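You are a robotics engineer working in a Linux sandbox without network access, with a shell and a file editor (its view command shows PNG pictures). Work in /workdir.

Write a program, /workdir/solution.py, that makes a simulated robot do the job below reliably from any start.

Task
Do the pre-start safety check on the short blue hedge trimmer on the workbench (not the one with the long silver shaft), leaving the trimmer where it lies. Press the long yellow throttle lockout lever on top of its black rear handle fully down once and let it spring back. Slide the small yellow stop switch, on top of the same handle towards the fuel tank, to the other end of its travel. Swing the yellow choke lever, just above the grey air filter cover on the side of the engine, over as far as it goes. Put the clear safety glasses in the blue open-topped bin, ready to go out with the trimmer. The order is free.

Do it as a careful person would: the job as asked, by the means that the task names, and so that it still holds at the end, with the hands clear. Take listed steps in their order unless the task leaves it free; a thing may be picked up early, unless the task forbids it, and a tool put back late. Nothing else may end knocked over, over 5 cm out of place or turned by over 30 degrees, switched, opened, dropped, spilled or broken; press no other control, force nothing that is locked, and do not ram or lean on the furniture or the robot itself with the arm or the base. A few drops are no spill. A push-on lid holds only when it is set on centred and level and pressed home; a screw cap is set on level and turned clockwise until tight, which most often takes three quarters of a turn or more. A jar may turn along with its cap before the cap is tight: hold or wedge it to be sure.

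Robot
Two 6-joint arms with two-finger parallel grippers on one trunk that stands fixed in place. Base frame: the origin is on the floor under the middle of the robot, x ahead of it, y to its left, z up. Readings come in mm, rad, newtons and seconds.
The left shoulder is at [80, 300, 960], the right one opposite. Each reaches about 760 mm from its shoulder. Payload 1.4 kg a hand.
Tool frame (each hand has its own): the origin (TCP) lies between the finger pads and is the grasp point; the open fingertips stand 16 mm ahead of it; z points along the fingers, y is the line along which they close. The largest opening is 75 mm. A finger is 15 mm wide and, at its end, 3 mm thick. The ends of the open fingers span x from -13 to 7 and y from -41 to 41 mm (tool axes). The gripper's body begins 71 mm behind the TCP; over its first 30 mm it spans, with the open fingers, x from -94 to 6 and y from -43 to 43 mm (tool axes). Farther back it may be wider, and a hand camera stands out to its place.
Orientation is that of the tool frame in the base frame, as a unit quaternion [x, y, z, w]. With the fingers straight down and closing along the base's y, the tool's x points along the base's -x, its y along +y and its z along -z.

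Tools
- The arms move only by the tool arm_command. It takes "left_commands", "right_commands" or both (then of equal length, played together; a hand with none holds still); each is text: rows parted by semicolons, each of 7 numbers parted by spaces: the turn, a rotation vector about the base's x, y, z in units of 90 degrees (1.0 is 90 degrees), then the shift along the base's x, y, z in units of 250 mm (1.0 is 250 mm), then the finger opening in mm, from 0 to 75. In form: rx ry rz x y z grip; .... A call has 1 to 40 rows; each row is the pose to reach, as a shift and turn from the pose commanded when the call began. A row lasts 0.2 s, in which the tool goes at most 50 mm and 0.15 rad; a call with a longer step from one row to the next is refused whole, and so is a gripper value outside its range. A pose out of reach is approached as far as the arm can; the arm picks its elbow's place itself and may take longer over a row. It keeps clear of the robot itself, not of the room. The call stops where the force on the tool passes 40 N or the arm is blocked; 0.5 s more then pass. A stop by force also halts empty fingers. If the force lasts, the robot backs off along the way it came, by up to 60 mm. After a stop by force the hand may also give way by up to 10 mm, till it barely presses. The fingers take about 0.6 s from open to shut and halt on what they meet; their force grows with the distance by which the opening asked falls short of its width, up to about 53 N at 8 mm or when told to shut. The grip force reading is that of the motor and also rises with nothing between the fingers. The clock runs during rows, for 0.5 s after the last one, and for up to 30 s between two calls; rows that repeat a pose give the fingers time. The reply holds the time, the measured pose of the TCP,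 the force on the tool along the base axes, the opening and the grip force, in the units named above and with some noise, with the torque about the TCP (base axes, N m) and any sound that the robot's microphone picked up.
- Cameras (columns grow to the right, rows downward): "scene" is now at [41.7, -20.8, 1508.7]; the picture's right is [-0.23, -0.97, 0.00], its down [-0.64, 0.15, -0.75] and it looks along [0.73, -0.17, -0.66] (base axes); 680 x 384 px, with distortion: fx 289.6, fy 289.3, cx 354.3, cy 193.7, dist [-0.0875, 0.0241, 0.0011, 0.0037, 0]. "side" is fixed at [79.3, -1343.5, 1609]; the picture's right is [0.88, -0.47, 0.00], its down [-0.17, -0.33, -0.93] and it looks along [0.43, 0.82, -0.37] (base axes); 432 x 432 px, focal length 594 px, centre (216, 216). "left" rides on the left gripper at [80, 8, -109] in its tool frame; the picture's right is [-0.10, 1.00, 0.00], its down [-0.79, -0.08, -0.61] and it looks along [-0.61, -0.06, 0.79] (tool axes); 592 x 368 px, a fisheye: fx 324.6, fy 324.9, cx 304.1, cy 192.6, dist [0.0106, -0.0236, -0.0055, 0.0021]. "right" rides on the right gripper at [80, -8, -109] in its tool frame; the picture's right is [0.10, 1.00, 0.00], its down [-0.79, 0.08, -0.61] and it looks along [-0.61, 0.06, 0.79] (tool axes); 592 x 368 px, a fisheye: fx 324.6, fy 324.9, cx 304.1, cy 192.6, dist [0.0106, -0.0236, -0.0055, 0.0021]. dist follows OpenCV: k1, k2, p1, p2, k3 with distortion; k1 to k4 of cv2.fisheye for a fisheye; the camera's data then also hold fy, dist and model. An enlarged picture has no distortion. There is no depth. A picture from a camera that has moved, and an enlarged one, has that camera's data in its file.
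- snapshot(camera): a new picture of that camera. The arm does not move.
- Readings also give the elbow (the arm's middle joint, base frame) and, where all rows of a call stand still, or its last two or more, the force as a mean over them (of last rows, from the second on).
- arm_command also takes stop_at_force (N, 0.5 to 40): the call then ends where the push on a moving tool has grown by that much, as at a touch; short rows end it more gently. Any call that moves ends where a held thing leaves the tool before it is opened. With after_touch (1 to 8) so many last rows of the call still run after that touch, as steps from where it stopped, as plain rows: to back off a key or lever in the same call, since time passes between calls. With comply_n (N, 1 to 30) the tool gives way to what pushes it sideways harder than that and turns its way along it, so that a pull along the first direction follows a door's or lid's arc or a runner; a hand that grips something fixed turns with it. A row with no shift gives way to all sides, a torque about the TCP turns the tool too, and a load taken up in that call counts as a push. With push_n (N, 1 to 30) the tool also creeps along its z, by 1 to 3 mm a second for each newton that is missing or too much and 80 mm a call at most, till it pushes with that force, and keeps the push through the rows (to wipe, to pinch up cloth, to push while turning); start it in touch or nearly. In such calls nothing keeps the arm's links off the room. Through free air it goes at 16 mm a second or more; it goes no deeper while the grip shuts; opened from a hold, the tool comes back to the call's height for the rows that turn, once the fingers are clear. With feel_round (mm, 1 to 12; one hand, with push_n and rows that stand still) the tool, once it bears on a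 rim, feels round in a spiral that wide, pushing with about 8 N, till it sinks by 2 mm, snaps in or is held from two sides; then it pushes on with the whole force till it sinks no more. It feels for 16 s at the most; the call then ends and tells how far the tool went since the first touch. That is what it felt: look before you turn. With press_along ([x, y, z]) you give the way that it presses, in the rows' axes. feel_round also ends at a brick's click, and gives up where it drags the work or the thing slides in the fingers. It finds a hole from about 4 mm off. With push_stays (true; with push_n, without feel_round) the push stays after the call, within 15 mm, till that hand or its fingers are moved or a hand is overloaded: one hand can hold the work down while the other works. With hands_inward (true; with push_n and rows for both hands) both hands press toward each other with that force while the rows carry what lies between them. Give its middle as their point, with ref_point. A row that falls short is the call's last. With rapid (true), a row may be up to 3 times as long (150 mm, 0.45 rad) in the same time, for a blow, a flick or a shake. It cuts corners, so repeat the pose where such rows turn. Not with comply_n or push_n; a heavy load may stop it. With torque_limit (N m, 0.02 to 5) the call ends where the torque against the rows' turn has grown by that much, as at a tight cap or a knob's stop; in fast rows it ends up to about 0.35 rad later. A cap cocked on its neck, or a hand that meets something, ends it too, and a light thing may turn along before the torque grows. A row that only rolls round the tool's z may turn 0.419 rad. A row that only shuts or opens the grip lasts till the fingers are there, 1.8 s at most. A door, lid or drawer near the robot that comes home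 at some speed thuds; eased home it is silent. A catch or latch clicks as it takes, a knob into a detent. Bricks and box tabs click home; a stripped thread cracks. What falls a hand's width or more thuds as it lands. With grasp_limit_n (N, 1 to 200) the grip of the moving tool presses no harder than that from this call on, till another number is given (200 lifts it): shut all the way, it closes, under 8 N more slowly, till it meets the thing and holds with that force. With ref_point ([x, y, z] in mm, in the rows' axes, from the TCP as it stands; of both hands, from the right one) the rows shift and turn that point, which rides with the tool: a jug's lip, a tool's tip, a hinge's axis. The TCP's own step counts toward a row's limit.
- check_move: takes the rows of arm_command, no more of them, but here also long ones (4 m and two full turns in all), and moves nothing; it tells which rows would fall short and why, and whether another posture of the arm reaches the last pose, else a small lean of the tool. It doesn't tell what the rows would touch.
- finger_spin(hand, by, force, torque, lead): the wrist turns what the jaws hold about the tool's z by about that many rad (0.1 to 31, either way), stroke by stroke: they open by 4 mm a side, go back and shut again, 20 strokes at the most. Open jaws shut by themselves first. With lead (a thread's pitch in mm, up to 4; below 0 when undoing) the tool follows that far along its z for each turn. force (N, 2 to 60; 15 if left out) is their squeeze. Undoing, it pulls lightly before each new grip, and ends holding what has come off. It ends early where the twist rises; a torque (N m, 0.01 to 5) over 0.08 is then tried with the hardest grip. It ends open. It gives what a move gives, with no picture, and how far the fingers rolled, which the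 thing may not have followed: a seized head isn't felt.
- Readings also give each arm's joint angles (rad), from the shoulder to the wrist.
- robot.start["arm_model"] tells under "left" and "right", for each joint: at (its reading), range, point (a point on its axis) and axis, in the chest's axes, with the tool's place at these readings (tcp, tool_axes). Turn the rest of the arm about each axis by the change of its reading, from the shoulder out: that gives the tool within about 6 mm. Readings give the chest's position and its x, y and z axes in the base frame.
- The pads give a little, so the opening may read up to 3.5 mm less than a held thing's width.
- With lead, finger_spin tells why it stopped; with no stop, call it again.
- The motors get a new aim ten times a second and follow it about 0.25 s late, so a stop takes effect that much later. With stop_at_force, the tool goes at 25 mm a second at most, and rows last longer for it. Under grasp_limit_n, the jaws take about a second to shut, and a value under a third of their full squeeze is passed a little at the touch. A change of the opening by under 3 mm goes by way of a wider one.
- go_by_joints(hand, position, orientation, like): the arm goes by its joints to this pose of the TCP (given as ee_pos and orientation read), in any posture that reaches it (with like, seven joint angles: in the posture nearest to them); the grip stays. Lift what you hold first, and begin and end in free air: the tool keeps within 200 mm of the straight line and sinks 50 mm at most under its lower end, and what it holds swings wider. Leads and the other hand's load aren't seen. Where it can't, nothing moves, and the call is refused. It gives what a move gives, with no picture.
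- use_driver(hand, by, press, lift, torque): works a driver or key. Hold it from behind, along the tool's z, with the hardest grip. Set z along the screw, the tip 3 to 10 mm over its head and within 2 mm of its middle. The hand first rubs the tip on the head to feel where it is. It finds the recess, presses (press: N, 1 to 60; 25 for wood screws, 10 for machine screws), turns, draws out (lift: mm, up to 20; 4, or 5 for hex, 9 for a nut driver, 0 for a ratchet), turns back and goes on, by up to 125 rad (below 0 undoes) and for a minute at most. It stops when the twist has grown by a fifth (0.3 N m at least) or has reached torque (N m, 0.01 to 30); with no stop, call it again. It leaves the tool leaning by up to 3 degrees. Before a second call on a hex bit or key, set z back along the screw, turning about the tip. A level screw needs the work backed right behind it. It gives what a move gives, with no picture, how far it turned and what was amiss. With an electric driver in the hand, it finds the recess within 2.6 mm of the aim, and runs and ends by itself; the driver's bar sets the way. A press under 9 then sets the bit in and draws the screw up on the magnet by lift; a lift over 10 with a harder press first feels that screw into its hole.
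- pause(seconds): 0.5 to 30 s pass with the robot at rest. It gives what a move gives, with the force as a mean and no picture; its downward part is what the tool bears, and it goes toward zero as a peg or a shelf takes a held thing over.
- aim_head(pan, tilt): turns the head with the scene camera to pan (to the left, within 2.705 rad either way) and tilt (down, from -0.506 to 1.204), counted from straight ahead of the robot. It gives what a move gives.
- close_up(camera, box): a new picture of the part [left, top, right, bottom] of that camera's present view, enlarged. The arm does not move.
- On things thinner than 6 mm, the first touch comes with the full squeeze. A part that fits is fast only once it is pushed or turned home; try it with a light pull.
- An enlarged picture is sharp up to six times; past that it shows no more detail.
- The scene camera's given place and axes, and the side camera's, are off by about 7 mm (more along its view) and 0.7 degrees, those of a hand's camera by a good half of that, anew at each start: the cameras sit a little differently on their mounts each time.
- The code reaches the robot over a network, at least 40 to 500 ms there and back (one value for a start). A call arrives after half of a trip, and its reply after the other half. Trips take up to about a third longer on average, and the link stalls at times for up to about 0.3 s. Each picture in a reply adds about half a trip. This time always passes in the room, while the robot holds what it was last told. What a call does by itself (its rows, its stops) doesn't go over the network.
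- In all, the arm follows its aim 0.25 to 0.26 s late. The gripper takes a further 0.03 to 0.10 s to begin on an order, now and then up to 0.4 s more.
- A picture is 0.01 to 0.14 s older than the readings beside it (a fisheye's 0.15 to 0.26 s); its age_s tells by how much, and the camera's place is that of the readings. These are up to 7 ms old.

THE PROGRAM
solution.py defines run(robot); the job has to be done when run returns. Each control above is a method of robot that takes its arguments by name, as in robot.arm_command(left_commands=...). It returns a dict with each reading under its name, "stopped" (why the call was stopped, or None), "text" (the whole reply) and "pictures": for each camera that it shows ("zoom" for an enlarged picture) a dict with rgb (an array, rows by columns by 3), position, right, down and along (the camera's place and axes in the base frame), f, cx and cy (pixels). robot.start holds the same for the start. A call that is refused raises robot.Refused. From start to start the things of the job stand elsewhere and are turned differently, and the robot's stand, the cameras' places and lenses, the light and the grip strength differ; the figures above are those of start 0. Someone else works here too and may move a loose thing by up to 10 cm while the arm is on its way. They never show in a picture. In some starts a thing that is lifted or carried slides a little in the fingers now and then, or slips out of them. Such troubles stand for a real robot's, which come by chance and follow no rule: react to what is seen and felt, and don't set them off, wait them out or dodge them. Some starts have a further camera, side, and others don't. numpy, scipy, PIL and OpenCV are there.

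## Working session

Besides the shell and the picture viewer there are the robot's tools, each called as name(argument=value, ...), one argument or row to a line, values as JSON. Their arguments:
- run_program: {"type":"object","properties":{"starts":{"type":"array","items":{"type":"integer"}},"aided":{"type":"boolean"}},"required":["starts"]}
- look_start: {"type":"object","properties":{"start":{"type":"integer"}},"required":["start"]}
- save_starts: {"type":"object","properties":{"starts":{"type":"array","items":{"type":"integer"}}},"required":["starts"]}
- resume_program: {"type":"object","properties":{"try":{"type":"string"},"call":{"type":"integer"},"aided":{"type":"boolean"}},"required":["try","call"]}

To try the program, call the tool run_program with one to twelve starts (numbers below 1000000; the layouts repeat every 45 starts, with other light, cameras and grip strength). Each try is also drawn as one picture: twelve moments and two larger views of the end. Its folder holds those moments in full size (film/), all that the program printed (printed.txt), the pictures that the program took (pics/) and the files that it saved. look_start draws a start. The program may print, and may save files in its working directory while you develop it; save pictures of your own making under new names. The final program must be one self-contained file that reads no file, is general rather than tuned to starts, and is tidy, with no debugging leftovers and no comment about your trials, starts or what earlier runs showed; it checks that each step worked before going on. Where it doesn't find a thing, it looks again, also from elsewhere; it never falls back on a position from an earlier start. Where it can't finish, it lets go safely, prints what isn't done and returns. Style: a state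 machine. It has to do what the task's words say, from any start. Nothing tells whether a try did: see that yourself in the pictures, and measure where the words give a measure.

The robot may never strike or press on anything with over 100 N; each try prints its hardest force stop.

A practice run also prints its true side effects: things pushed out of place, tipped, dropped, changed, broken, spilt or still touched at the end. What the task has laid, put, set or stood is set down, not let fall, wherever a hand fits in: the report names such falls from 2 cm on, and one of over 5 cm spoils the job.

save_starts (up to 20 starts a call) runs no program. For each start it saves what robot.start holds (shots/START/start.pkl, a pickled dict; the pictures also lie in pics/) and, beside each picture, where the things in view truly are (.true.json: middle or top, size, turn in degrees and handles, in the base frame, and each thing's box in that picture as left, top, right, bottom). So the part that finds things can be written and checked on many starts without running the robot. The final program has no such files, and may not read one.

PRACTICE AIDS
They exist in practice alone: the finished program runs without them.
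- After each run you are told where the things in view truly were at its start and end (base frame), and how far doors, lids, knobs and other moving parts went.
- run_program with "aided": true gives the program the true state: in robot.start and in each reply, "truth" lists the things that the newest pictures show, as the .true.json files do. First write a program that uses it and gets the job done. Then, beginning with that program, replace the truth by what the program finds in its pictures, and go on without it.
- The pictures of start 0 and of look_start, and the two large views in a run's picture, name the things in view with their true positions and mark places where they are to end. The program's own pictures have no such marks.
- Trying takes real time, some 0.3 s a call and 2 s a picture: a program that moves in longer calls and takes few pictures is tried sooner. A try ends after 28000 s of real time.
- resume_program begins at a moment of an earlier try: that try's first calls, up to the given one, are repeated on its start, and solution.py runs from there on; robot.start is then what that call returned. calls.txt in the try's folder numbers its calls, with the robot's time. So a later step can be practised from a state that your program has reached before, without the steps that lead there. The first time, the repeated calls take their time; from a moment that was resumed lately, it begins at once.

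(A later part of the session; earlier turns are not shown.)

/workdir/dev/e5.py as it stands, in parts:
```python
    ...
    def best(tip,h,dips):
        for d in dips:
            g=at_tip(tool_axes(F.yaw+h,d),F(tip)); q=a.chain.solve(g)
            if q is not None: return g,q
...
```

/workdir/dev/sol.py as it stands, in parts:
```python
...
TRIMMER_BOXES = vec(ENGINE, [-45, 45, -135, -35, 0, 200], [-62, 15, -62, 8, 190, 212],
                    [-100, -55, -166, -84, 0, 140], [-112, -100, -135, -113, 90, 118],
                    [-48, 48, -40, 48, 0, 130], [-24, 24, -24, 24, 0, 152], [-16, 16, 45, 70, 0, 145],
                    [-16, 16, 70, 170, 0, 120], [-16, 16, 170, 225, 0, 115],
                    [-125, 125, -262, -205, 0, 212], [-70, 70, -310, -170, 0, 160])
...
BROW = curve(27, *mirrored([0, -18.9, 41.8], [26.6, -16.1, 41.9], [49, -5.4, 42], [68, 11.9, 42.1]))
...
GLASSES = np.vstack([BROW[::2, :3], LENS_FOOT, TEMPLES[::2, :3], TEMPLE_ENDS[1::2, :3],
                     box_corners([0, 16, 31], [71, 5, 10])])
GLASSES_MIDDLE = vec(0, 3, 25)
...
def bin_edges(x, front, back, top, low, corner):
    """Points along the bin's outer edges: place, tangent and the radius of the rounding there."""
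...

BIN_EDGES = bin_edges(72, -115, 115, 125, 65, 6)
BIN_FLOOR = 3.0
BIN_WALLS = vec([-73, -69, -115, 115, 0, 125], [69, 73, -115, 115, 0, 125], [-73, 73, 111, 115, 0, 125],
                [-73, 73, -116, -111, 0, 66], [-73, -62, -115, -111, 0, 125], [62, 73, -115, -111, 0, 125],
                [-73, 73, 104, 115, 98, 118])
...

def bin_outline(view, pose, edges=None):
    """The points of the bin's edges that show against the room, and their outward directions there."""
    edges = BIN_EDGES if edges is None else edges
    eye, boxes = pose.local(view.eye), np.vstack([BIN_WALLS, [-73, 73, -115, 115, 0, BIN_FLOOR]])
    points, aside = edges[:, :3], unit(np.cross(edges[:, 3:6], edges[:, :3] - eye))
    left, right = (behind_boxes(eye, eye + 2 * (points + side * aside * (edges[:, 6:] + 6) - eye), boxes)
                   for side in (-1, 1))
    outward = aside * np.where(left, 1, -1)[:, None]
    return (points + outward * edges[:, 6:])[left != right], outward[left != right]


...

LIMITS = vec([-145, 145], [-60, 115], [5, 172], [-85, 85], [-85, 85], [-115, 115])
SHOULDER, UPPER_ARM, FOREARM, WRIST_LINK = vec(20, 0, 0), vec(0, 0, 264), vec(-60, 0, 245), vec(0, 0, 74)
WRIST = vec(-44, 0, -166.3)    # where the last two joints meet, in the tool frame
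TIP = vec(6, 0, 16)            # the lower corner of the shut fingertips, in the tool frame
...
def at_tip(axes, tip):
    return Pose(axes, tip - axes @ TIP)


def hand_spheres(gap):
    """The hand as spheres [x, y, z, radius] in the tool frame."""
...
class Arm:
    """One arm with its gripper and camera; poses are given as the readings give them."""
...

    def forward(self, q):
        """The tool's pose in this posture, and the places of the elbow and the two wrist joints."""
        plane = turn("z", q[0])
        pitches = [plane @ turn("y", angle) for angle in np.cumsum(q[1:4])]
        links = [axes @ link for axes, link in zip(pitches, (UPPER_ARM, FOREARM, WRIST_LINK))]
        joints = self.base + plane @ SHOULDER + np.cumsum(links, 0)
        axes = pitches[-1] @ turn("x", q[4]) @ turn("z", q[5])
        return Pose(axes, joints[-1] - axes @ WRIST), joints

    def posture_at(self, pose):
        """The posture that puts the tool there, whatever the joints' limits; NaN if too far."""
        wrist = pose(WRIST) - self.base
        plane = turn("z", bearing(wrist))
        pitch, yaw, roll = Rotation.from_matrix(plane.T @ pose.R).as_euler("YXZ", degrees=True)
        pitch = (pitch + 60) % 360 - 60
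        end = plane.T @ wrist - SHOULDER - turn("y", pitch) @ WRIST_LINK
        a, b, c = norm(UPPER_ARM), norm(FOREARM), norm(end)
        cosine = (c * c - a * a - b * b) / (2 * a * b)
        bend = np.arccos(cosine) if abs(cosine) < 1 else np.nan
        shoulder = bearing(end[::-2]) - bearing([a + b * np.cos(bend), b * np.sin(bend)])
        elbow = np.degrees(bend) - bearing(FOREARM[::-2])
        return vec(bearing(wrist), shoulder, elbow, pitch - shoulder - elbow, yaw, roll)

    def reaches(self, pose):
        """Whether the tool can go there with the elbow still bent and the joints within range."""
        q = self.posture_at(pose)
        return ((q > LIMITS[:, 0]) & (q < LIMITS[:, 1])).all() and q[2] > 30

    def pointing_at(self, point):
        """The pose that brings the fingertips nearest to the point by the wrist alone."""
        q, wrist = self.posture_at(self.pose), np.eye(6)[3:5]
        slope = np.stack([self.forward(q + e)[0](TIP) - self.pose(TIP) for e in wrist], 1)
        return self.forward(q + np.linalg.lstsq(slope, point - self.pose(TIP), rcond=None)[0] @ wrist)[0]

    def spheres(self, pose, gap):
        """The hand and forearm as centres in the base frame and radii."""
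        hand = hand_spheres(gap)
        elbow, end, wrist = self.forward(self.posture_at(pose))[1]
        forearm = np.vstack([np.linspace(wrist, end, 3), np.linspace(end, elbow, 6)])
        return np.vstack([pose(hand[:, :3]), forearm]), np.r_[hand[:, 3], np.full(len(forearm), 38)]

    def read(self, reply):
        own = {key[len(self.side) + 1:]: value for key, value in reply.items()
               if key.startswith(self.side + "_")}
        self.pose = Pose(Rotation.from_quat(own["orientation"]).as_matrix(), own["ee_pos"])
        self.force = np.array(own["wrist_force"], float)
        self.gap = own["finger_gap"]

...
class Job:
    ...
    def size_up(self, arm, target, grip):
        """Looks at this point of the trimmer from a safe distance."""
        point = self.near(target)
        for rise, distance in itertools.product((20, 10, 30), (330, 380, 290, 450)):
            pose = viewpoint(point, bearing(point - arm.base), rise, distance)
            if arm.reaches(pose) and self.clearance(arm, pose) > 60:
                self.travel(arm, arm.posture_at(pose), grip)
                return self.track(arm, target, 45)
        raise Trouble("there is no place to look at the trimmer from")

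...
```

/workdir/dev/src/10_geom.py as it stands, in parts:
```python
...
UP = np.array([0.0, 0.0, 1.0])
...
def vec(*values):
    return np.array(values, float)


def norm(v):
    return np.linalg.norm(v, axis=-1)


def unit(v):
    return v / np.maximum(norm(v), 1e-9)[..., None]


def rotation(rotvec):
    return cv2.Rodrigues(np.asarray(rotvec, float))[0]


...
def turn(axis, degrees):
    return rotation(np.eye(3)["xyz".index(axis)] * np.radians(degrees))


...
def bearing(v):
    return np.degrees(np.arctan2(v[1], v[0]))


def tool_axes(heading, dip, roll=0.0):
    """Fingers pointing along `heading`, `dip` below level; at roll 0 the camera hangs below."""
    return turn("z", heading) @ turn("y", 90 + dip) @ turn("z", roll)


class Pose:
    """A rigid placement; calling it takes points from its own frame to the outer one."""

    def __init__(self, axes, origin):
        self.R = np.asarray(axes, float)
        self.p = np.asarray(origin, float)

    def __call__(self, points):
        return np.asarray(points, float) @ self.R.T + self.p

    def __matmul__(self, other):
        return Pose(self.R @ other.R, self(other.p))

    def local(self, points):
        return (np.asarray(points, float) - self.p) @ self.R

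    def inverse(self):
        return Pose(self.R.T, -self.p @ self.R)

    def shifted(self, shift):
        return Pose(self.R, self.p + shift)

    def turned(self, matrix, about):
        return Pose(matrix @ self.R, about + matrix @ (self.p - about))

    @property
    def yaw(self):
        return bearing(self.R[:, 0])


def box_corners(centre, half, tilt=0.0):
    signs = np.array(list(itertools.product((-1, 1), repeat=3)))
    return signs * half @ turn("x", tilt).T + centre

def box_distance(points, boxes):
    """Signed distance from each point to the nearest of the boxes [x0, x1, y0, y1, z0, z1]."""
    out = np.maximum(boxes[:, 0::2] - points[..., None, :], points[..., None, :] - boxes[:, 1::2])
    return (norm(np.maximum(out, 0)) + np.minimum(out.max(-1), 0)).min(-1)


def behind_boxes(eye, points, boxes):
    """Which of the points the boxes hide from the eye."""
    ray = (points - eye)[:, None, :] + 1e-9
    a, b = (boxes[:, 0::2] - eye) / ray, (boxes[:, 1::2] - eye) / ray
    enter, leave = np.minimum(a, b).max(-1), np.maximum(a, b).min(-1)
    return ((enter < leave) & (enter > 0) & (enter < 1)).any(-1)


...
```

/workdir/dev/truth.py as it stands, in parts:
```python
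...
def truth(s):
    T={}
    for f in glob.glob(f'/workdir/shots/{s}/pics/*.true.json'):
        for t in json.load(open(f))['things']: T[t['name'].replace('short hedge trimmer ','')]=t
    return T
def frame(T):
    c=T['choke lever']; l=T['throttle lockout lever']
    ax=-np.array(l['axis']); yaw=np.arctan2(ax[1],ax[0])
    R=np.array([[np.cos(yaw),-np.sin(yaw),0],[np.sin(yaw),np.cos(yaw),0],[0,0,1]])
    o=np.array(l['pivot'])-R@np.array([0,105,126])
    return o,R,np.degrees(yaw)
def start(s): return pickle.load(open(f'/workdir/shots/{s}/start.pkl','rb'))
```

```bash
cd /workdir/dev && python3 - <<'E'
s=open('src/10_geom.py').read()
s=s.replace('''    return rotation(np.eye(3)["xyz".index(axis)] * np.radians(degrees))
''','''    """The matrix of a turn about an axis; a stack of them for an array of angles."""
    cross = np.cross(np.eye(3), np.eye(3)["xyz".index(axis)])
    angle = np.radians(degrees)[..., None, None]
    return np.eye(3) + np.sin(angle) * cross + (1 - np.cos(angle)) * (cross @ cross)


def apply(matrices, vectors):
    return np.einsum("...ij,...j->...i", matrices, vectors)
''')
s=s.replace("np.degrees(np.arctan2(v[1], v[0]))","np.degrees(np.arctan2(v[..., 1], v[..., 0]))")
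a=s.index('class Pose:'); b=s.index('    @property\n    def yaw')
s=s[:a]+'''class Pose:
    """A rigid placement, or a stack of them; calling it takes points from its frame to the outer one."""

    def __init__(self, axes, origin):
        self.R = np.asarray(axes, float)
        self.p = np.asarray(origin, float)

    def __call__(self, points):
        points = np.asarray(points, float)
        return points @ self.R.swapaxes(-1, -2) + (self.p if points.ndim == 1 else self.p[..., None, :])

    def __matmul__(self, other):
        return Pose(self.R @ other.R, apply(self.R, other.p) + self.p)

    def __getitem__(self, index):
        return Pose(self.R[index], self.p[index])

    def local(self, points):
        return (np.asarray(points, float) - self.p) @ self.R

    def inverse(self):
        return Pose(self.R.T, -self.p @ self.R)

    def shifted(self, shift):
        return Pose(self.R, self.p + shift)

    def backed(self, distance):
        return self.shifted(-distance * self.R[..., 2])

    def turned(self, matrix, about):
        return Pose(matrix @ self.R, about + matrix @ (self.p - about))

'''+s[b:]
s=s.replace('''    out = np.maximum(boxes[:, 0::2] - points[..., None, :], points[..., None, :] - boxes[:, 1::2])
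    return (norm(np.maximum(out, 0)) + np.minimum(out.max(-1), 0)).min(-1)
''','''    nearest, coordinates = np.inf, np.moveaxis(points, -1, 0)
    for box in boxes:
        out = [np.maximum(low - c, c - high) for c, (low, high) in zip(coordinates, box.reshape(3, 2))]
        apart = np.sqrt(sum(np.maximum(o, 0) ** 2 for o in out))
        nearest = np.minimum(nearest, apart + np.minimum(np.maximum.reduce(out), 0))
    return nearest
''')
open('src/10_geom.py','w').write(s)

s=open('src/30_arm.py').read()
a=s.index('    def forward(self, q):'); b=s.index('    def pointing_at(')
s=s[:a]+'''    def forward(self, q):
        """The tool's pose in this posture, and the places of the elbow and the two wrist joints."""
        q = np.moveaxis(q, -1, 0)
        plane = turn("z", q[0])
        pitches = plane @ turn("y", np.cumsum(q[1:4], 0))
        links = [axes @ link for axes, link in zip(pitches, (UPPER_ARM, FOREARM, WRIST_LINK))]
        joints = self.base + plane @ SHOULDER + np.cumsum(links, 0)
        axes = pitches[-1] @ turn("x", q[4]) @ turn("z", q[5])
        return Pose(axes, joints[-1] - axes @ WRIST), joints

    def posture_at(self, pose):
        """The posture that puts the tool there, whatever the joints' limits; NaN if too far."""
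        wrist = pose(WRIST) - self.base
        back = turn("z", -bearing(wrist))
        axes = back @ pose.R
        pitch = (bearing(axes[..., ::-2, 2]) + 60) % 360 - 60
        yaw, roll = -np.degrees(np.arcsin(np.clip(axes[..., 1, 2], -1, 1))), bearing(axes[..., 1, 1::-1])
        end = apply(back, wrist) - SHOULDER - turn("y", pitch) @ WRIST_LINK
        a, b, c = norm(UPPER_ARM), norm(FOREARM), norm(end)
        cosine = (c * c - a * a - b * b) / (2 * a * b)
        bend = np.arccos(np.where(np.abs(cosine) < 1, cosine, np.nan))
        shoulder = bearing(end[..., ::-2]) - np.degrees(np.arctan2(b * np.sin(bend), a + b * np.cos(bend)))
        elbow = np.degrees(bend) - bearing(FOREARM[::-2])
        return np.stack([bearing(wrist), shoulder, elbow, pitch - shoulder - elbow, yaw, roll], -1)

    def ease(self, pose):
        """How many degrees the tightest joint has to spare there; below zero if out of reach."""
        q = self.posture_at(pose)
        return np.nan_to_num(np.minimum(q - LIMITS[:, 0], LIMITS[:, 1] - q).min(-1), nan=-90)

'''+s[b:]
s=s.replace("[5, 172]","[22, 172]")
a=s.index('    def spheres(self, pose, gap):'); b=s.index('    def read(self')
s=s[:a]+'''    def spheres(self, pose, gap):
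        """The hand and forearm as centres in the base frame and radii."""
        hand = hand_spheres(gap)
        elbow, end, wrist = self.forward(self.posture_at(pose))[1]
        forearm = np.stack([*np.linspace(wrist, end, 3), *np.linspace(end, elbow, 6)[1:]], -2)
        return np.concatenate([pose(hand[:, :3]), forearm], -2), np.r_[hand[:, 3], np.full(8, 38)]

'''+s[b:]
s=s.replace("return Pose(axes, tip - axes @ TIP)","return Pose(axes, tip - axes @ TIP)")
open('src/30_arm.py','w').write(s)
s=open('src/25_things.py').read()
s=s.replace("bin_edges(72, -115, 115, 125, 65, 6)","bin_edges(73.6, -117, 117, 123.8, 64.5, 6)")
a=s.index('BIN_WALLS ='); b=s.index('def bin_outline')
s=s[:a]+'''BIN_WALLS = vec([-74, -70, -117, 117, 0, 124], [70, 74, -117, 117, 0, 124], [-74, 74, 113, 117, 0, 124],
                [-74, 74, -117, -113, 0, 65], [-74, -63, -117, -113, 0, 124], [63, 74, -117, -113, 0, 124],
                [-74, 74, 106, 117, 98, 118])
BIN_BOXES = np.vstack([BIN_WALLS, [-74, 74, -117, 117, 0, BIN_FLOOR]])
BIN_BLOCK = vec([-75, 75, -118, 118, 0, 125])


'''+s[b:]
s=s.replace('''def bin_outline(view, pose, edges=None):
    """The points of the bin's edges that show against the room, and their outward directions there."""
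    edges = BIN_EDGES if edges is None else edges
    eye, boxes = pose.local(view.eye), np.vstack([BIN_WALLS, [-73, 73, -115, 115, 0, BIN_FLOOR]])
    points, aside = edges[:, :3], unit(np.cross(edges[:, 3:6], edges[:, :3] - eye))
    left, right = (behind_boxes(eye, eye + 2 * (points + side * aside * (edges[:, 6:] + 6) - eye), boxes)
                   for side in (-1, 1))
    outward = aside * np.where(left, 1, -1)[:, None]
    return (points + outward * edges[:, 6:])[left != right], outward[left != right]
''','''def bin_outline(view, pose):
    """The points of the bin's edges that show against the room, and their outward directions there."""
    eye, (points, tangents, radii) = pose.local(view.eye), np.split(BIN_EDGES, [3, 6], 1)
    aside = unit(np.cross(tangents, points - eye))
    left, right = (behind_boxes(eye, eye + 4 * (points + side * aside * (radii + 6) - eye), BIN_BOXES)
                   for side in (-1, 1))
    outward = aside * np.where(left, 1, -1)[:, None]
    return (points + outward * radii)[left != right], outward[left != right]
''')
open('src/25_things.py','w').write(s)
s=open('src/40_job.py').read()
s=s.replace("arm.reaches(pose) and","arm.ease(pose) > 8 and")
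open('src/40_job.py','w').write(s)
E
./build.sh e7.py; cat > pl0.py <<'E'
from sol import *
import truth as tr, time, sys
class Rb: pass
def tp(t): return Pose(turn('z',t['yaw']),[*t['centre'][:2],920])
def clearance(obst,centres,radii):
    return np.min([(box_distance(P.local(centres),B)-radii).min(-1) for P,B in obst],0)
def lens_grasps(xs=(0,30,45,54)):
    out=[]
    for x in sorted({*xs,*[-x for x in xs]}):
        k=np.argmin(np.abs(BROW[:,0]-x)); p,t=BROW[k,:3],BROW[k,3:]
        for flip in (0,180):
            for dip in (45,60,75,90,105,120,135):
                R=tool_axes(bearing(t)+flip,dip); out.append((Pose(R,vec(p[0],p[1],34)),(round(p[0]),flip,dip)))
    return out
rng=np.random.default_rng(0)
def hand_poses(arm,B,obst,N=60000):
    az=bearing(B.p-arm.base)-B.yaw
    tips=rng.uniform([-62,-110,15],[62,105,130],(N,3)); 
    R=turn('z',az)@turn('y',rng.uniform(95,195,N))@turn('x',rng.uniform(-55,55,N))@turn('z',rng.uniform(-112,112,N))
    H=at_tip(R,tips); H=H[arm.ease(B@H)>6][:12000]
    c=clearance(obst,*arm.spheres(B@H,20)); return H[c>6],c[c>6]
if __name__=='__main__':
  for s in map(int,sys.argv[1:]) if sys.argv[1:] else range(45):
    t0=time.time(); T=tr.truth(s); r=Rb(); r.start=tr.start(s); o,R,yaw=tr.frame(T); P=Pose(R,o); G=tp(T['safety glasses']); B=tp(T['parts bin'])
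    obst=[(P,TRIMMER_BOXES),(P,vec([-245,700,-1200,900,-40,0])),(B,BIN_BOXES)]; arm=Arm(r,'right')
    H,c=hand_poses(arm,B,obst); best=[]
    for g,tag in lens_grasps():
      for lean in (0,20,-20):
        gl=g.turned(rotation(np.radians(lean)*np.cross(UP,g.R[:,1])),g.p); pose=G@gl
        if arm.ease(pose)<6 or arm.ease(pose.backed(70))<0 or clearance(obst,*arm.spheres(pose,22))<8: continue
        pts=H(g.local(np.vstack([GLASSES,GLASSES_MIDDLE]))); ok=(np.abs(pts[...,0]).max(1)<66)&(np.abs(pts[...,1]).max(1)<107)&(pts[...,2].min(1)>-2)
        if ok.any(): i=np.flatnonzero(ok)[pts[ok,-1,2].argmin()]; best.append((round(pts[i,-1,2]-BIN_FLOOR-25),round(pts[i,:,2].min()-3),tag,lean,arm.posture_at(B@H[i]).round().astype(int).tolist()))
        break
    best.sort(); print(s,len(c),len(best),best[:1],[b[0] for b in best if b[3]==0][:1],round(time.time()-t0,1))
E
python3 pl0.py
```

```text
0 1308 38 [(12, -3, (-44, 0, 45), 0, [-25, 47, 52, 31, 5, -37])] [12] 0.5
1 674 11 [(11, 0, (44, 180, 45), 0, [-7, 47, 47, 59, 8, -56])] [11] 0.4
2 1244 8 [(11, -5, (-53, 0, 60), 0, [-15, 35, 65, 40, 1, -53])] [11] 0.4
3 1670 16 [(4, -4, (53, 180, 60), 0, [0, 8, 102, 39, -5, 35])] [4] 0.4
4 699 33 [(10, -4, (53, 0, 60), -20, [-3, 47, 48, 38, -20, -46])] [42] 0.4
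5 720 46 [(12, -2, (-44, 180, 45), 0, [-31, 43, 59, 33, 23, 67])] [12] 0.4
6 511 36 [(22, 6, (-29, 180, 75), 20, [-10, 42, 53, 44, 3, 10])] [43] 0.4
7 1230 0 [] [] 0.3
8 573 11 [(26, -1, (-53, 0, 45), 0, [-1, 39, 54, 50, -14, -81])] [26] 0.4
9 1222 24 [(10, -2, (-53, 0, 45), 0, [-13, 53, 36, 47, -8, -43])] [10] 0.4
10 1354 15 [(6, -2, (-29, 180, 45), 0, [-12, 42, 68, 10, -12, 5])] [6] 0.3
11 1692 15 [(6, 2, (0, 0, 90), -20, [-10, 43, 49, 79, 13, 0])] [11] 0.4
12 1034 11 [(9, -1, (29, 180, 60), 0, [-22, 40, 56, 54, 0, 53])] [9] 0.4
13 786 17 [(30, 4, (53, 0, 60), -20, [-5, 25, 97, -18, 7, -12])] [42] 0.4
14 1678 46 [(2, -3, (-29, 180, 60), 0, [-28, 19, 89, 42, -25, -12])] [2] 0.4
15 611 11 [(15, -1, (44, 0, 90), 20, [-73, 54, 32, 55, -2, -84])] [36] 0.4
16 1584 23 [(6, 1, (0, 0, 75), -20, [-13, 41, 53, 71, 27, 25])] [15] 0.4
17 1653 7 [(3, -4, (-53, 0, 45), 0, [-11, 14, 94, 43, 15, 31])] [3] 0.4
18 852 20 [(12, -2, (53, 0, 75), -20, [11, 55, 32, 58, -17, -102])] [31] 0.4
19 1093 17 [(2, -3, (29, 180, 90), -20, [-16, 42, 54, 58, 7, 84])] [9] 0.4
20 892 31 [(2, -2, (29, 0, 60), -20, [-25, 50, 41, 62, -26, -84])] [10] 0.4
21 1572 39 [(-5, -3, (0, 180, 60), 20, [-24, 24, 83, 46, 11, 39])] [6] 0.4
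22 1464 26 [(-1, -2, (29, 0, 45), -20, [-42, 32, 75, 47, -41, -74])] [3] 0.4
23 71 17 [(66, 36, (44, 0, 60), 20, [-3, 52, 45, 9, 40, -7])] [90] 0.3
24 171 43 [(43, 11, (53, 0, 105), -20, [-20, 57, 35, 18, -3, -10])] [50] 0.4
25 660 32 [(18, 0, (44, 0, 75), 0, [-10, 33, 66, 38, -7, -29])] [18] 0.4
26 1474 17 [(-5, -4, (-29, 0, 75), 20, [-17, 52, 36, 69, 3, -19])] [-4] 0.4
27 1690 45 [(-4, -4, (0, 180, 75), 20, [-12, 44, 49, 70, -9, -15])] [0] 0.4
28 146 30 [(46, 7, (53, 0, 105), -20, [-12, 41, 61, 8, 5, -19])] [57] 0.4
29 750 32 [(9, 2, (53, 180, 105), 20, [-5, 55, 30, 76, -21, 47])] [] 0.4
30 587 15 [(35, -1, (44, 0, 60), 20, [15, 44, 79, -25, 45, -66])] [38] 0.4
31 92 36 [(49, 12, (53, 0, 75), -20, [-8, 57, 37, 13, 25, -18])] [53] 0.3
32 492 36 [(24, 1, (0, 0, 120), 20, [-1, 42, 63, 24, 3, -75])] [25] 0.4
33 745 27 [(8, 6, (-53, 180, 45), 0, [-2, 56, 33, 47, -3, 13])] [8] 0.4
34 1463 36 [(-2, -3, (44, 180, 45), -20, [-25, 24, 97, 3, -2, 19])] [-1] 0.4
35 809 30 [(6, -3, (44, 180, 60), 0, [-6, 50, 42, 61, 35, 93])] [6] 0.4
36 593 7 [(35, -2, (-44, 0, 60), 20, [12, 55, 51, 10, 48, -75])] [] 0.3
37 1068 35 [(0, -3, (-29, 180, 45), 20, [0, 22, 96, 12, 9, 13])] [] 0.4
38 949 19 [(5, -2, (-29, 0, 60), 0, [-5, 30, 69, 64, 5, 14])] [5] 0.4
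39 781 21 [(18, 3, (29, 180, 105), 20, [-4, 53, 31, 76, -11, 32])] [28] 0.4
40 1569 8 [(1, -2, (53, 180, 45), 0, [-12, 33, 68, 65, -35, -64])] [1] 0.4
41 861 46 [(4, -2, (44, 0, 60), 20, [-6, 51, 38, 60, 28, 19])] [16] 0.4
42 1762 32 [(3, 0, (29, 0, 60), -20, [-17, 46, 46, 70, 33, 8])] [7] 0.5
43 846 31 [(20, 14, (-29, 0, 45), 20, [-22, 41, 70, 12, -35, -42])] [21] 0.4
44 175 1 [(66, 38, (44, 180, 45), 20, [-11, 54, 33, 35, -5, 69])] [] 0.3
```

```bash
cd /workdir/dev && cat build.sh && ls -la . src && cat src/10_geom.py src/15_fit.py
```

```text
#!/bin/bash
# usage: build.sh [experiment.py]  (keeps #DEV lines)   |   build.sh final
cd /workdir/dev
if [ "$1" = final ]; then cat src/*.py | grep -v '#DEV' > ../solution.py
else cat src/*.py $1 > ../solution.py; fi
cat src/*.py > sol.py
python3 -m py_compile ../solution.py
.:
total 319188
drwxr-xr-x 3 agent agent      4096 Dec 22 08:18 .
drwxr-xr-x 8 agent agent      4096 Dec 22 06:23 ..
-rw-r--r-- 1 agent agent     17676 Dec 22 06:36 ba.pkl
-rw-r--r-- 1 agent agent      5065 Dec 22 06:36 ba.py
-rw-r--r-- 1 agent agent     17676 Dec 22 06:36 ba0.pkl
-rw-r--r-- 1 agent agent      1181 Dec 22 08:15 bn0.py
-rw-r--r-- 1 agent agent      1329 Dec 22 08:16 bn1.py
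-rwxr-xr-x 1 agent agent       277 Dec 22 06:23 build.sh
-rw-r--r-- 1 agent agent  56028225 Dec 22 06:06 cams.pkl
-rw-r--r-- 1 agent agent  68607049 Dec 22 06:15 cams2.pkl
-rw-r--r-- 1 agent agent  68607089 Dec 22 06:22 cams3.pkl
-rw-r--r-- 1 agent agent      1484 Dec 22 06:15 carve.py
-rw-r--r-- 1 agent agent       800 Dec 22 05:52 e1.py
-rw-r--r-- 1 agent agent       728 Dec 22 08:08 e10.py
-rw-r--r-- 1 agent agent      1223 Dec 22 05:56 e2.py
-rw-r--r-- 1 agent agent      1673 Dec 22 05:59 e3.py
-rw-r--r-- 1 agent agent      1620 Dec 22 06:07 e4.py
-rw-r--r-- 1 agent agent      3015 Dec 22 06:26 e5.py
-rw-r--r-- 1 agent agent      1569 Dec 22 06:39 e6.py
-rw-r--r-- 1 agent agent      1268 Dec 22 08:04 e7.py
-rw-r--r-- 1 agent agent       597 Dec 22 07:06 e8.py
-rw-r--r-- 1 agent agent      1159 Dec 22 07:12 e9.py
-rw-r--r-- 1 agent agent 108835834 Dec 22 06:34 fits.pkl
-rw-r--r-- 1 agent agent       350 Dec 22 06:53 full.py
-rw-r--r-- 1 agent agent      1139 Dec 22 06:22 gauge.py
-rw-r--r-- 1 agent agent      2113 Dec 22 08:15 gl.pkl
-rw-r--r-- 1 agent agent      3503 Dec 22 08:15 gl0.py
-rw-r--r-- 1 agent agent       593 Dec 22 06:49 lg.py
-rw-r--r-- 1 agent agent      1899 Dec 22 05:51 lib0.py
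-rw-r--r-- 1 agent agent      3255 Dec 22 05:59 lib1.py
-rw-r--r-- 1 agent agent      1133 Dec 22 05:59 lib2.py
-rw-r--r-- 1 agent agent   4435122 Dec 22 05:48 m0.png
-rw-r--r-- 1 agent agent   4472112 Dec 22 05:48 m1.png
-rw-r--r-- 1 agent agent   4542881 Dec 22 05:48 m2.png
-rw-r--r-- 1 agent agent   4402984 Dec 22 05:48 m3.png
-rw-r--r-- 1 agent agent       468 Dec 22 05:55 mont.py
-rw-r--r-- 1 agent agent      1430 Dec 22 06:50 ov.py
-rw-r--r-- 1 agent agent      2118 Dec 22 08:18 pl0.py
-rw-r--r-- 1 agent agent       913 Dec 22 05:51 reach.py
-rw-r--r-- 1 agent agent       655 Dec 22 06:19 reach2.py
-rw-r--r-- 1 agent agent       859 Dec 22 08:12 reach3.py
-rw-r--r-- 1 agent agent       917 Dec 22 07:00 reg.py
-rw-r--r-- 1 agent agent       830 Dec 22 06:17 screws.pkl
-rw-r--r-- 1 agent agent      2044 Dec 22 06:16 screws.py
-rw-r--r-- 1 agent agent      2063 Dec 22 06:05 sfm.py
-rw-r--r-- 1 agent agent      1775 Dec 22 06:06 sfm2.py
-rw-r--r-- 1 agent agent      1802 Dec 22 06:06 sfm3.py
-rw-r--r-- 1 agent agent      3989 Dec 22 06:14 sfm4.py
-rw-r--r-- 1 agent agent   4571066 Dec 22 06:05 sfm_m.pkl
-rw-r--r-- 1 agent agent    194250 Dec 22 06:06 sfm_x.pkl
-rw-r--r-- 1 agent agent       464 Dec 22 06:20 shapes.pkl
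-rw-r--r-- 1 agent agent      2481 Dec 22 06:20 shp.py
-rw-r--r-- 1 agent agent     39994 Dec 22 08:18 sol.py
drwxr-xr-x 2 agent agent      4096 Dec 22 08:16 src
-rw-r--r-- 1 agent agent       780 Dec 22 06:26 t.py
-rw-r--r-- 1 agent agent       420 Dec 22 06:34 t1.py
-rw-r--r-- 1 agent agent      1457 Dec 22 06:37 t2.py
-rw-r--r-- 1 agent agent       864 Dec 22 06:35 t3.py
-rw-r--r-- 1 agent agent       232 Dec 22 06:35 t4.py
-rw-r--r-- 1 agent agent       403 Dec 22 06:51 t5.py
-rw-r--r-- 1 agent agent       895 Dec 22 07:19 t6.py
-rw-r--r-- 1 agent agent       436 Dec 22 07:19 t7.py
-rw-r--r-- 1 agent agent       797 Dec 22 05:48 tab.py
-rw-r--r-- 1 agent agent       600 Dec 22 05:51 truth.py
-rw-r--r-- 1 agent agent   1836939 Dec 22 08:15 v.png

src:
total 60
drwxr-xr-x 2 agent agent 4096 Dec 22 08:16 .
drwxr-xr-x 3 agent agent 4096 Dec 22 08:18 ..
-rw-r--r-- 1 agent agent 7853 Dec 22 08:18 10_geom.py
-rw-r--r-- 1 agent agent 6342 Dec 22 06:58 15_fit.py
-rw-r--r-- 1 agent agent 4974 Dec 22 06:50 20_trimmer.py
-rw-r--r-- 1 agent agent 4587 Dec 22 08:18 25_things.py
-rw-r--r-- 1 agent agent 9858 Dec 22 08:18 30_arm.py
-rw-r--r-- 1 agent agent 6380 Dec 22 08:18 40_job.py
import functools
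import itertools

import cv2
import numpy as np
from scipy.interpolate import CubicSpline
from scipy.spatial.transform import Rotation

UP = np.array([0.0, 0.0, 1.0])
BENCH_Z = 920.0


class Trouble(Exception):
    """A step could not be carried out."""


# ---------------------------------------------------------------- geometry

def vec(*values):
    return np.array(values, float)


def norm(v):
    return np.linalg.norm(v, axis=-1)


def unit(v):
    return v / np.maximum(norm(v), 1e-9)[..., None]


def rotation(rotvec):
    return cv2.Rodrigues(np.asarray(rotvec, float))[0]


def rotvec_of(matrix):
    return Rotation.from_matrix(matrix).as_rotvec()


def turn(axis, degrees):
    """The matrix of a turn about an axis; a stack of them for an array of angles."""
    cross = np.cross(np.eye(3), np.eye(3)["xyz".index(axis)])
    angle = np.radians(degrees)[..., None, None]
    return np.eye(3) + np.sin(angle) * cross + (1 - np.cos(angle)) * (cross @ cross)


def apply(matrices, vectors):
    return np.einsum("...ij,...j->...i", matrices, vectors)


def orthonormal(matrix):
    u, _, vt = np.linalg.svd(np.asarray(matrix, float))
    return u @ vt


def bearing(v):
    return np.degrees(np.arctan2(v[..., 1], v[..., 0]))


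def tool_axes(heading, dip, roll=0.0):
    """Fingers pointing along `heading`, `dip` below level; at roll 0 the camera hangs below."""
    return turn("z", heading) @ turn("y", 90 + dip) @ turn("z", roll)


class Pose:
    """A rigid placement, or a stack of them; calling it takes points from its frame to the outer one."""

    def __init__(self, axes, origin):
        self.R = np.asarray(axes, float)
        self.p = np.asarray(origin, float)

    def __call__(self, points):
        points = np.asarray(points, float)
        return points @ self.R.swapaxes(-1, -2) + (self.p if points.ndim == 1 else self.p[..., None, :])

    def __matmul__(self, other):
        return Pose(self.R @ other.R, apply(self.R, other.p) + self.p)

    def __getitem__(self, index):
        return Pose(self.R[index], self.p[index])

    def local(self, points):
        return (np.asarray(points, float) - self.p) @ self.R

    def inverse(self):
        return Pose(self.R.T, -self.p @ self.R)

    def shifted(self, shift):
        return Pose(self.R, self.p + shift)

    def backed(self, distance):
        return self.shifted(-distance * self.R[..., 2])

    def turned(self, matrix, about):
        return Pose(matrix @ self.R, about + matrix @ (self.p - about))

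    @property
    def yaw(self):
        return bearing(self.R[:, 0])


def box_corners(centre, half, tilt=0.0):
    signs = np.array(list(itertools.product((-1, 1), repeat=3)))
    return signs * half @ turn("x", tilt).T + centre


def box_distance(points, boxes):
    """Signed distance from each point to the nearest of the boxes [x0, x1, y0, y1, z0, z1]."""
    nearest, coordinates = np.inf, np.moveaxis(points, -1, 0)
    for box in boxes:
        out = [np.maximum(low - c, c - high) for c, (low, high) in zip(coordinates, box.reshape(3, 2))]
        apart = np.sqrt(sum(np.maximum(o, 0) ** 2 for o in out))
        nearest = np.minimum(nearest, apart + np.minimum(np.maximum.reduce(out), 0))
    return nearest


def behind_boxes(eye, points, boxes):
    """Which of the points the boxes hide from the eye."""
    ray = (points - eye)[:, None, :] + 1e-9
    a, b = (boxes[:, 0::2] - eye) / ray, (boxes[:, 1::2] - eye) / ray
    enter, leave = np.minimum(a, b).max(-1), np.maximum(a, b).min(-1)
    return ((enter < leave) & (enter > 0) & (enter < 1)).any(-1)


# ---------------------------------------------------------------- pictures

class View:
    """A picture together with the camera that took it."""

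    def __init__(self, picture):
        self.rgb = np.asarray(picture["rgb"], np.float32)
        self.size = np.array(self.rgb.shape[1::-1])
        self.eye = np.array(picture["position"], float)
        self.axes = orthonormal([picture["right"], picture["down"], picture["along"]])
        self.focal = vec(picture["f"], picture.get("fy", picture["f"]))
        self.centre = vec(picture["cx"], picture["cy"])
        self.fisheye = picture.get("model") == "fisheye"
        self.dist = np.array(picture.get("dist", np.zeros(5)), float)
        self.blind = np.zeros(self.rgb.shape[:2], np.uint8)

    def yellow_edges(self):
        return edge_rating((self.rgb[..., :2].min(-1) - self.rgb[..., 2]) / 12, yellowness(self.rgb))

    def blue_edges(self):
        return edge_rating((self.rgb[..., 2] - self.rgb[..., 0]) / 12, blueness(self.rgb))

    def project(self, points):
        x, y, z = np.moveaxis((np.asarray(points, float) - self.eye) @ self.axes.T, -1, 0)
        if self.fisheye:
            r = np.hypot(x, y) + 1e-9
            angle = np.arctan2(r, z)
            scale = angle * np.polyval([*self.dist[3::-1], 1], np.minimum(angle, 1.3) ** 2) / r
            u, v = x * scale, y * scale
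        else:
            k1, k2, p1, p2, k3 = self.dist
            x, y = (np.clip(c / np.maximum(z, 1e-3), -3, 3) for c in (x, y))
            r2 = x * x + y * y
            radial = np.polyval([k3, k2, k1, 1], np.minimum(r2, 3))
            u = x * radial + 2 * p1 * x * y + p2 * (r2 + 2 * x * x)
            v = y * radial + p1 * (r2 + 2 * y * y) + 2 * p2 * x * y
        return np.stack([u, v], -1) * self.focal + self.centre

    def rays(self, pixels):
        flat = ((np.asarray(pixels, float) - self.centre) / self.focal).reshape(-1, 1, 2)
        undistort = cv2.fisheye.undistortPoints if self.fisheye else cv2.undistortPoints
        flat = undistort(flat, np.eye(3), self.dist).reshape(-1, 2)
        return unit(np.c_[flat, np.ones(len(flat))] @ self.axes)

    def on_level(self, pixels, z):
        """Where the rays through the pixels meet the level plane at height z."""
        rays = self.rays(pixels)
        return self.eye + rays * ((z - self.eye[2]) / np.minimum(rays[:, 2], -1e-3))[:, None]

    def pixels_per_mm(self, points):
        offset = np.asarray(points, float) - self.eye
        return self.focal[0] / (norm(offset) if self.fisheye else np.abs(offset @ self.axes[2]))

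    def shows(self, pixels, margin=2):
        inside = ((pixels >= margin) & (pixels <= self.size - 1 - margin)).all(-1)
        return inside & (sample(self.blind, pixels, cv2.INTER_NEAREST) == 0)


def sample(image, pixels, how=cv2.INTER_LINEAR):
    """The image's values at an array of pixel positions; zero outside it."""
    shape, count = pixels.shape[:-1], pixels[..., 0].size
    grid = np.zeros(((count // 1000 + 1) * 1000, 2), np.float32)
    grid[:count] = pixels.reshape(-1, 2)
    values = cv2.remap(image, grid.reshape(-1, 1000, 2), None, how)
    return values.reshape(-1, *image.shape[2:])[:count].reshape(shape + image.shape[2:])


def ramp(values, low, high):
    return np.clip((values - low) / (high - low), 0, 1).astype(np.float32)


def blur(image, sigma):
    return cv2.GaussianBlur(image, (0, 0), sigma)


def yellowness(rgb):
    r, g, b = np.moveaxis(rgb, -1, 0)
    return ramp((np.minimum(r, g) - b) / (g + 12), 0.42, 0.6) * ramp(g / (r + 5), 0.5, 0.6)


def blueness(rgb):
    r, _, b = np.moveaxis(rgb, -1, 0)
    return ramp((b - r) / (b + 15), 0.12, 0.3)


def darkness(rgb):
    value = rgb.max(-1)
    return ramp(value / np.percentile(value, 80), 0.4, 0.22)


def peak_of(scores):
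    """The (column, row) of the highest score, to a fraction of a cell, or None at the border."""
    row, col = np.unravel_index(scores.argmax(), scores.shape)
    if not (0 < row < scores.shape[0] - 1 and 0 < col < scores.shape[1] - 1):
        return None
    lines = scores[row, col - 1:col + 2], scores[row - 1:row + 2, col]
    return vec(col, row) + [0.5 * (a - c) / min(a - 2 * b + c, -1e-9) for a, b, c in lines]


# ---------------------------------------------------------------- fitting models to pictures
#
# A "mark" is (image, points): the image is high where those points of a thing should show.
# A "cue" is a row [x, y, z, nu, nv, place, weight]: this point of the thing was seen at that
# place along the picture's direction (nu, nv).

def grid_of(*axes):
    return np.stack(np.meshgrid(*axes, indexing="ij"), -1).reshape(-1, len(axes))


def span(reach, step):
    return np.arange(-(reach // step), reach // step + 0.5) * step


def best_match(view, marks, pose, shifts, yaws=(0,)):
    """Tries the pose with every shift and yaw; returns the best one and its score (up to 1)."""
    best, top = pose, -np.inf
    for yaw in yaws:
        turned = Pose(turn("z", yaw) @ pose.R, pose.p)
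        scores = 0
        for image, points in marks:
            pixels = view.project(turned(points) + shifts[:, None])
            scores += np.where(view.shows(pixels), sample(image, pixels), 0.35).mean(1) / len(marks)
        if scores.max() > top:
            best, top = turned.shifted(shifts[scores.argmax()]), scores.max()
    return best, top


def search_bench(view, marks, pose, shifts, yaws, step):
    """As best_match, then closing in on the best placement from a grid `step` mm wide."""
    pose, score = best_match(view, marks, pose, shifts, yaws)
    for size in (step / 2, step / 5):
        shifts = grid_of(span(3 * size, size), span(3 * size, size), [0])
        pose, score = best_match(view, marks, pose, shifts, span(3, 1) * size / step * 5)
    return pose, score


def outline(view, pose, corners, spacing=2.5):
    """Points on the silhouette of a convex part, with their outward directions in the picture."""
    pixels = view.project(pose(corners))
    hull = cv2.convexHull(pixels.astype(np.float32), returnPoints=False).ravel()
    starts, ends = corners[hull], corners[np.roll(hull, -1)]
    lengths = norm(pixels[np.roll(hull, -1)] - pixels[hull]) / view.pixels_per_mm(pose(starts))
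    along = np.arange(spacing / 2, lengths.sum(), spacing)
    side = np.searchsorted(np.cumsum(lengths), along)
    share = 1 - (np.cumsum(lengths)[side] - along) / lengths[side]
    points = starts[side] + (ends - starts)[side] * share[:, None]
    return points, across(view, pose, points, unit(ends - starts)[side])


def across(view, pose, points, tangents):
    step = unit(view.project(pose(points + tangents)) - view.project(pose(points)))
    return step[:, ::-1] * [1, -1]


def line_cues(view, pose, points, normals, respond, reach, swell=0.0, weight=0.5):
    """Looks along each normal for the peak of `respond`, which rates profiles of the picture."""
    if not len(points):
        return np.zeros((0, 7))
    scale = view.pixels_per_mm(pose(points))
    centres = view.project(pose(points)) + normals * (swell * scale)[:, None]
    pitch = max(0.5, np.median(scale) / 4)
    steps = span(reach * np.median(scale) + 7 * pitch, pitch)
    pixels = centres[:, None] + steps[:, None] * normals[:, None]
    rating = respond(pixels) * view.shows(pixels)
    rating = (rating * np.exp(-0.4 * (steps / steps[-1]) ** 2))[:, 5:-5]
    peak = rating[:, 1:-1].argmax(1)
    before, at, after = (rating[np.arange(len(peak)), peak + i] for i in range(3))
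    found = (at > 1) & (at >= np.maximum(before, after))
    offset = steps[6 + peak] + pitch * 0.5 * (before - after) / np.minimum(before - 2 * at + after, -1e-6)
    place = (view.project(pose(points)) * normals).sum(1) + offset
    return np.c_[points, normals, place, np.full(len(place), weight)][found]


def edge_rating(strength, presence):
    """Rates the steps on a profile where a colour ends."""
    def respond(pixels):
        level, there = sample(strength, pixels), sample(presence, pixels)
        drop = np.roll(level, 2, 1) - np.roll(level, -2, 1)
        return drop * (np.roll(there, 5, 1) - np.roll(there, -5, 1) > 0.4)
    return respond


def disc_cues(view, pose, discs, reach):
    """Finds bright or dark discs [x, y, z, radius, sign] that face along the thing's -x."""
    shade, cues = np.log(view.rgb[..., 1] + 10), []
    for *centre, radius, sign in discs:
        if not view.shows(view.project(pose(centre)), 8) or unit(centre - pose.local(view.eye))[0] < 0.55:
            continue
        inner, outer = span(1.7 * radius, 1 / 3), span(1.7 * radius + reach + 0.7, 1 / 3)
        patch = grid_of([0], outer, outer).reshape(len(outer), len(outer), 3)
        patch = sample(shade, np.clip(view.project(pose(centre + patch)), 0, view.size - 1))
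        disc = sign * np.clip(2 * (radius - np.hypot(inner, inner[:, None])), -1, 1)
        scores = cv2.matchTemplate(patch, disc.astype(np.float32), cv2.TM_CCOEFF_NORMED)
        peak = peak_of(scores)
        if peak is not None and scores.max() > 0.68:
            dz, dy = (peak - (len(scores) - 1) / 2) / 3
            u, v = view.project(pose(centre + vec(0, dy, dz)))
            cues += [[*centre, 1, 0, u, 2.5], [*centre, 0, 1, v, 2.5]]
    return np.reshape(cues, (-1, 7))


def misfit(view, pose, cues):
    """How far each cue lies from the model, in mm."""
    points = pose(cues[:, :3])
    return ((view.project(points) * cues[:, 3:5]).sum(1) - cues[:, 5]) / view.pixels_per_mm(points)


def refine(view, pose, find_cues, reaches, pivot, slack):
    """Fits the pose to the picture, letting it go by about `slack` (mm, degrees) about the pivot.

    Returns the pose and the cues that agree with it."""
    spread = np.repeat([slack[0], np.radians(slack[1])], 3)

    def moved(change):
        return pose.turned(rotation(change[3:] * spread[3:]), pivot).shifted(change[:3] * spread[:3])

    change = np.zeros(6)
    for reach in reaches:
        cues = find_cues(view, moved(change), reach)
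        if len(cues) < 6:
            return pose, cues[:0]
        for width in reach * vec(1, 0.5, 0.3, 0.25, 0.25):
            errors = misfit(view, moved(change), cues)
            slope = np.stack([misfit(view, moved(change + 0.01 * e), cues) - errors for e in np.eye(6)], 1) * 100
            weights = (cues[:, 6] / max(0.5, reach / 4)) ** 2 / (1 + (errors / width) ** 2) ** 2
            change -= np.linalg.solve(slope.T * weights @ slope + np.eye(6), slope.T * weights @ errors + change)
    return moved(change), cues[np.abs(misfit(view, moved(change), cues)) < reaches[-1] / 2]
```

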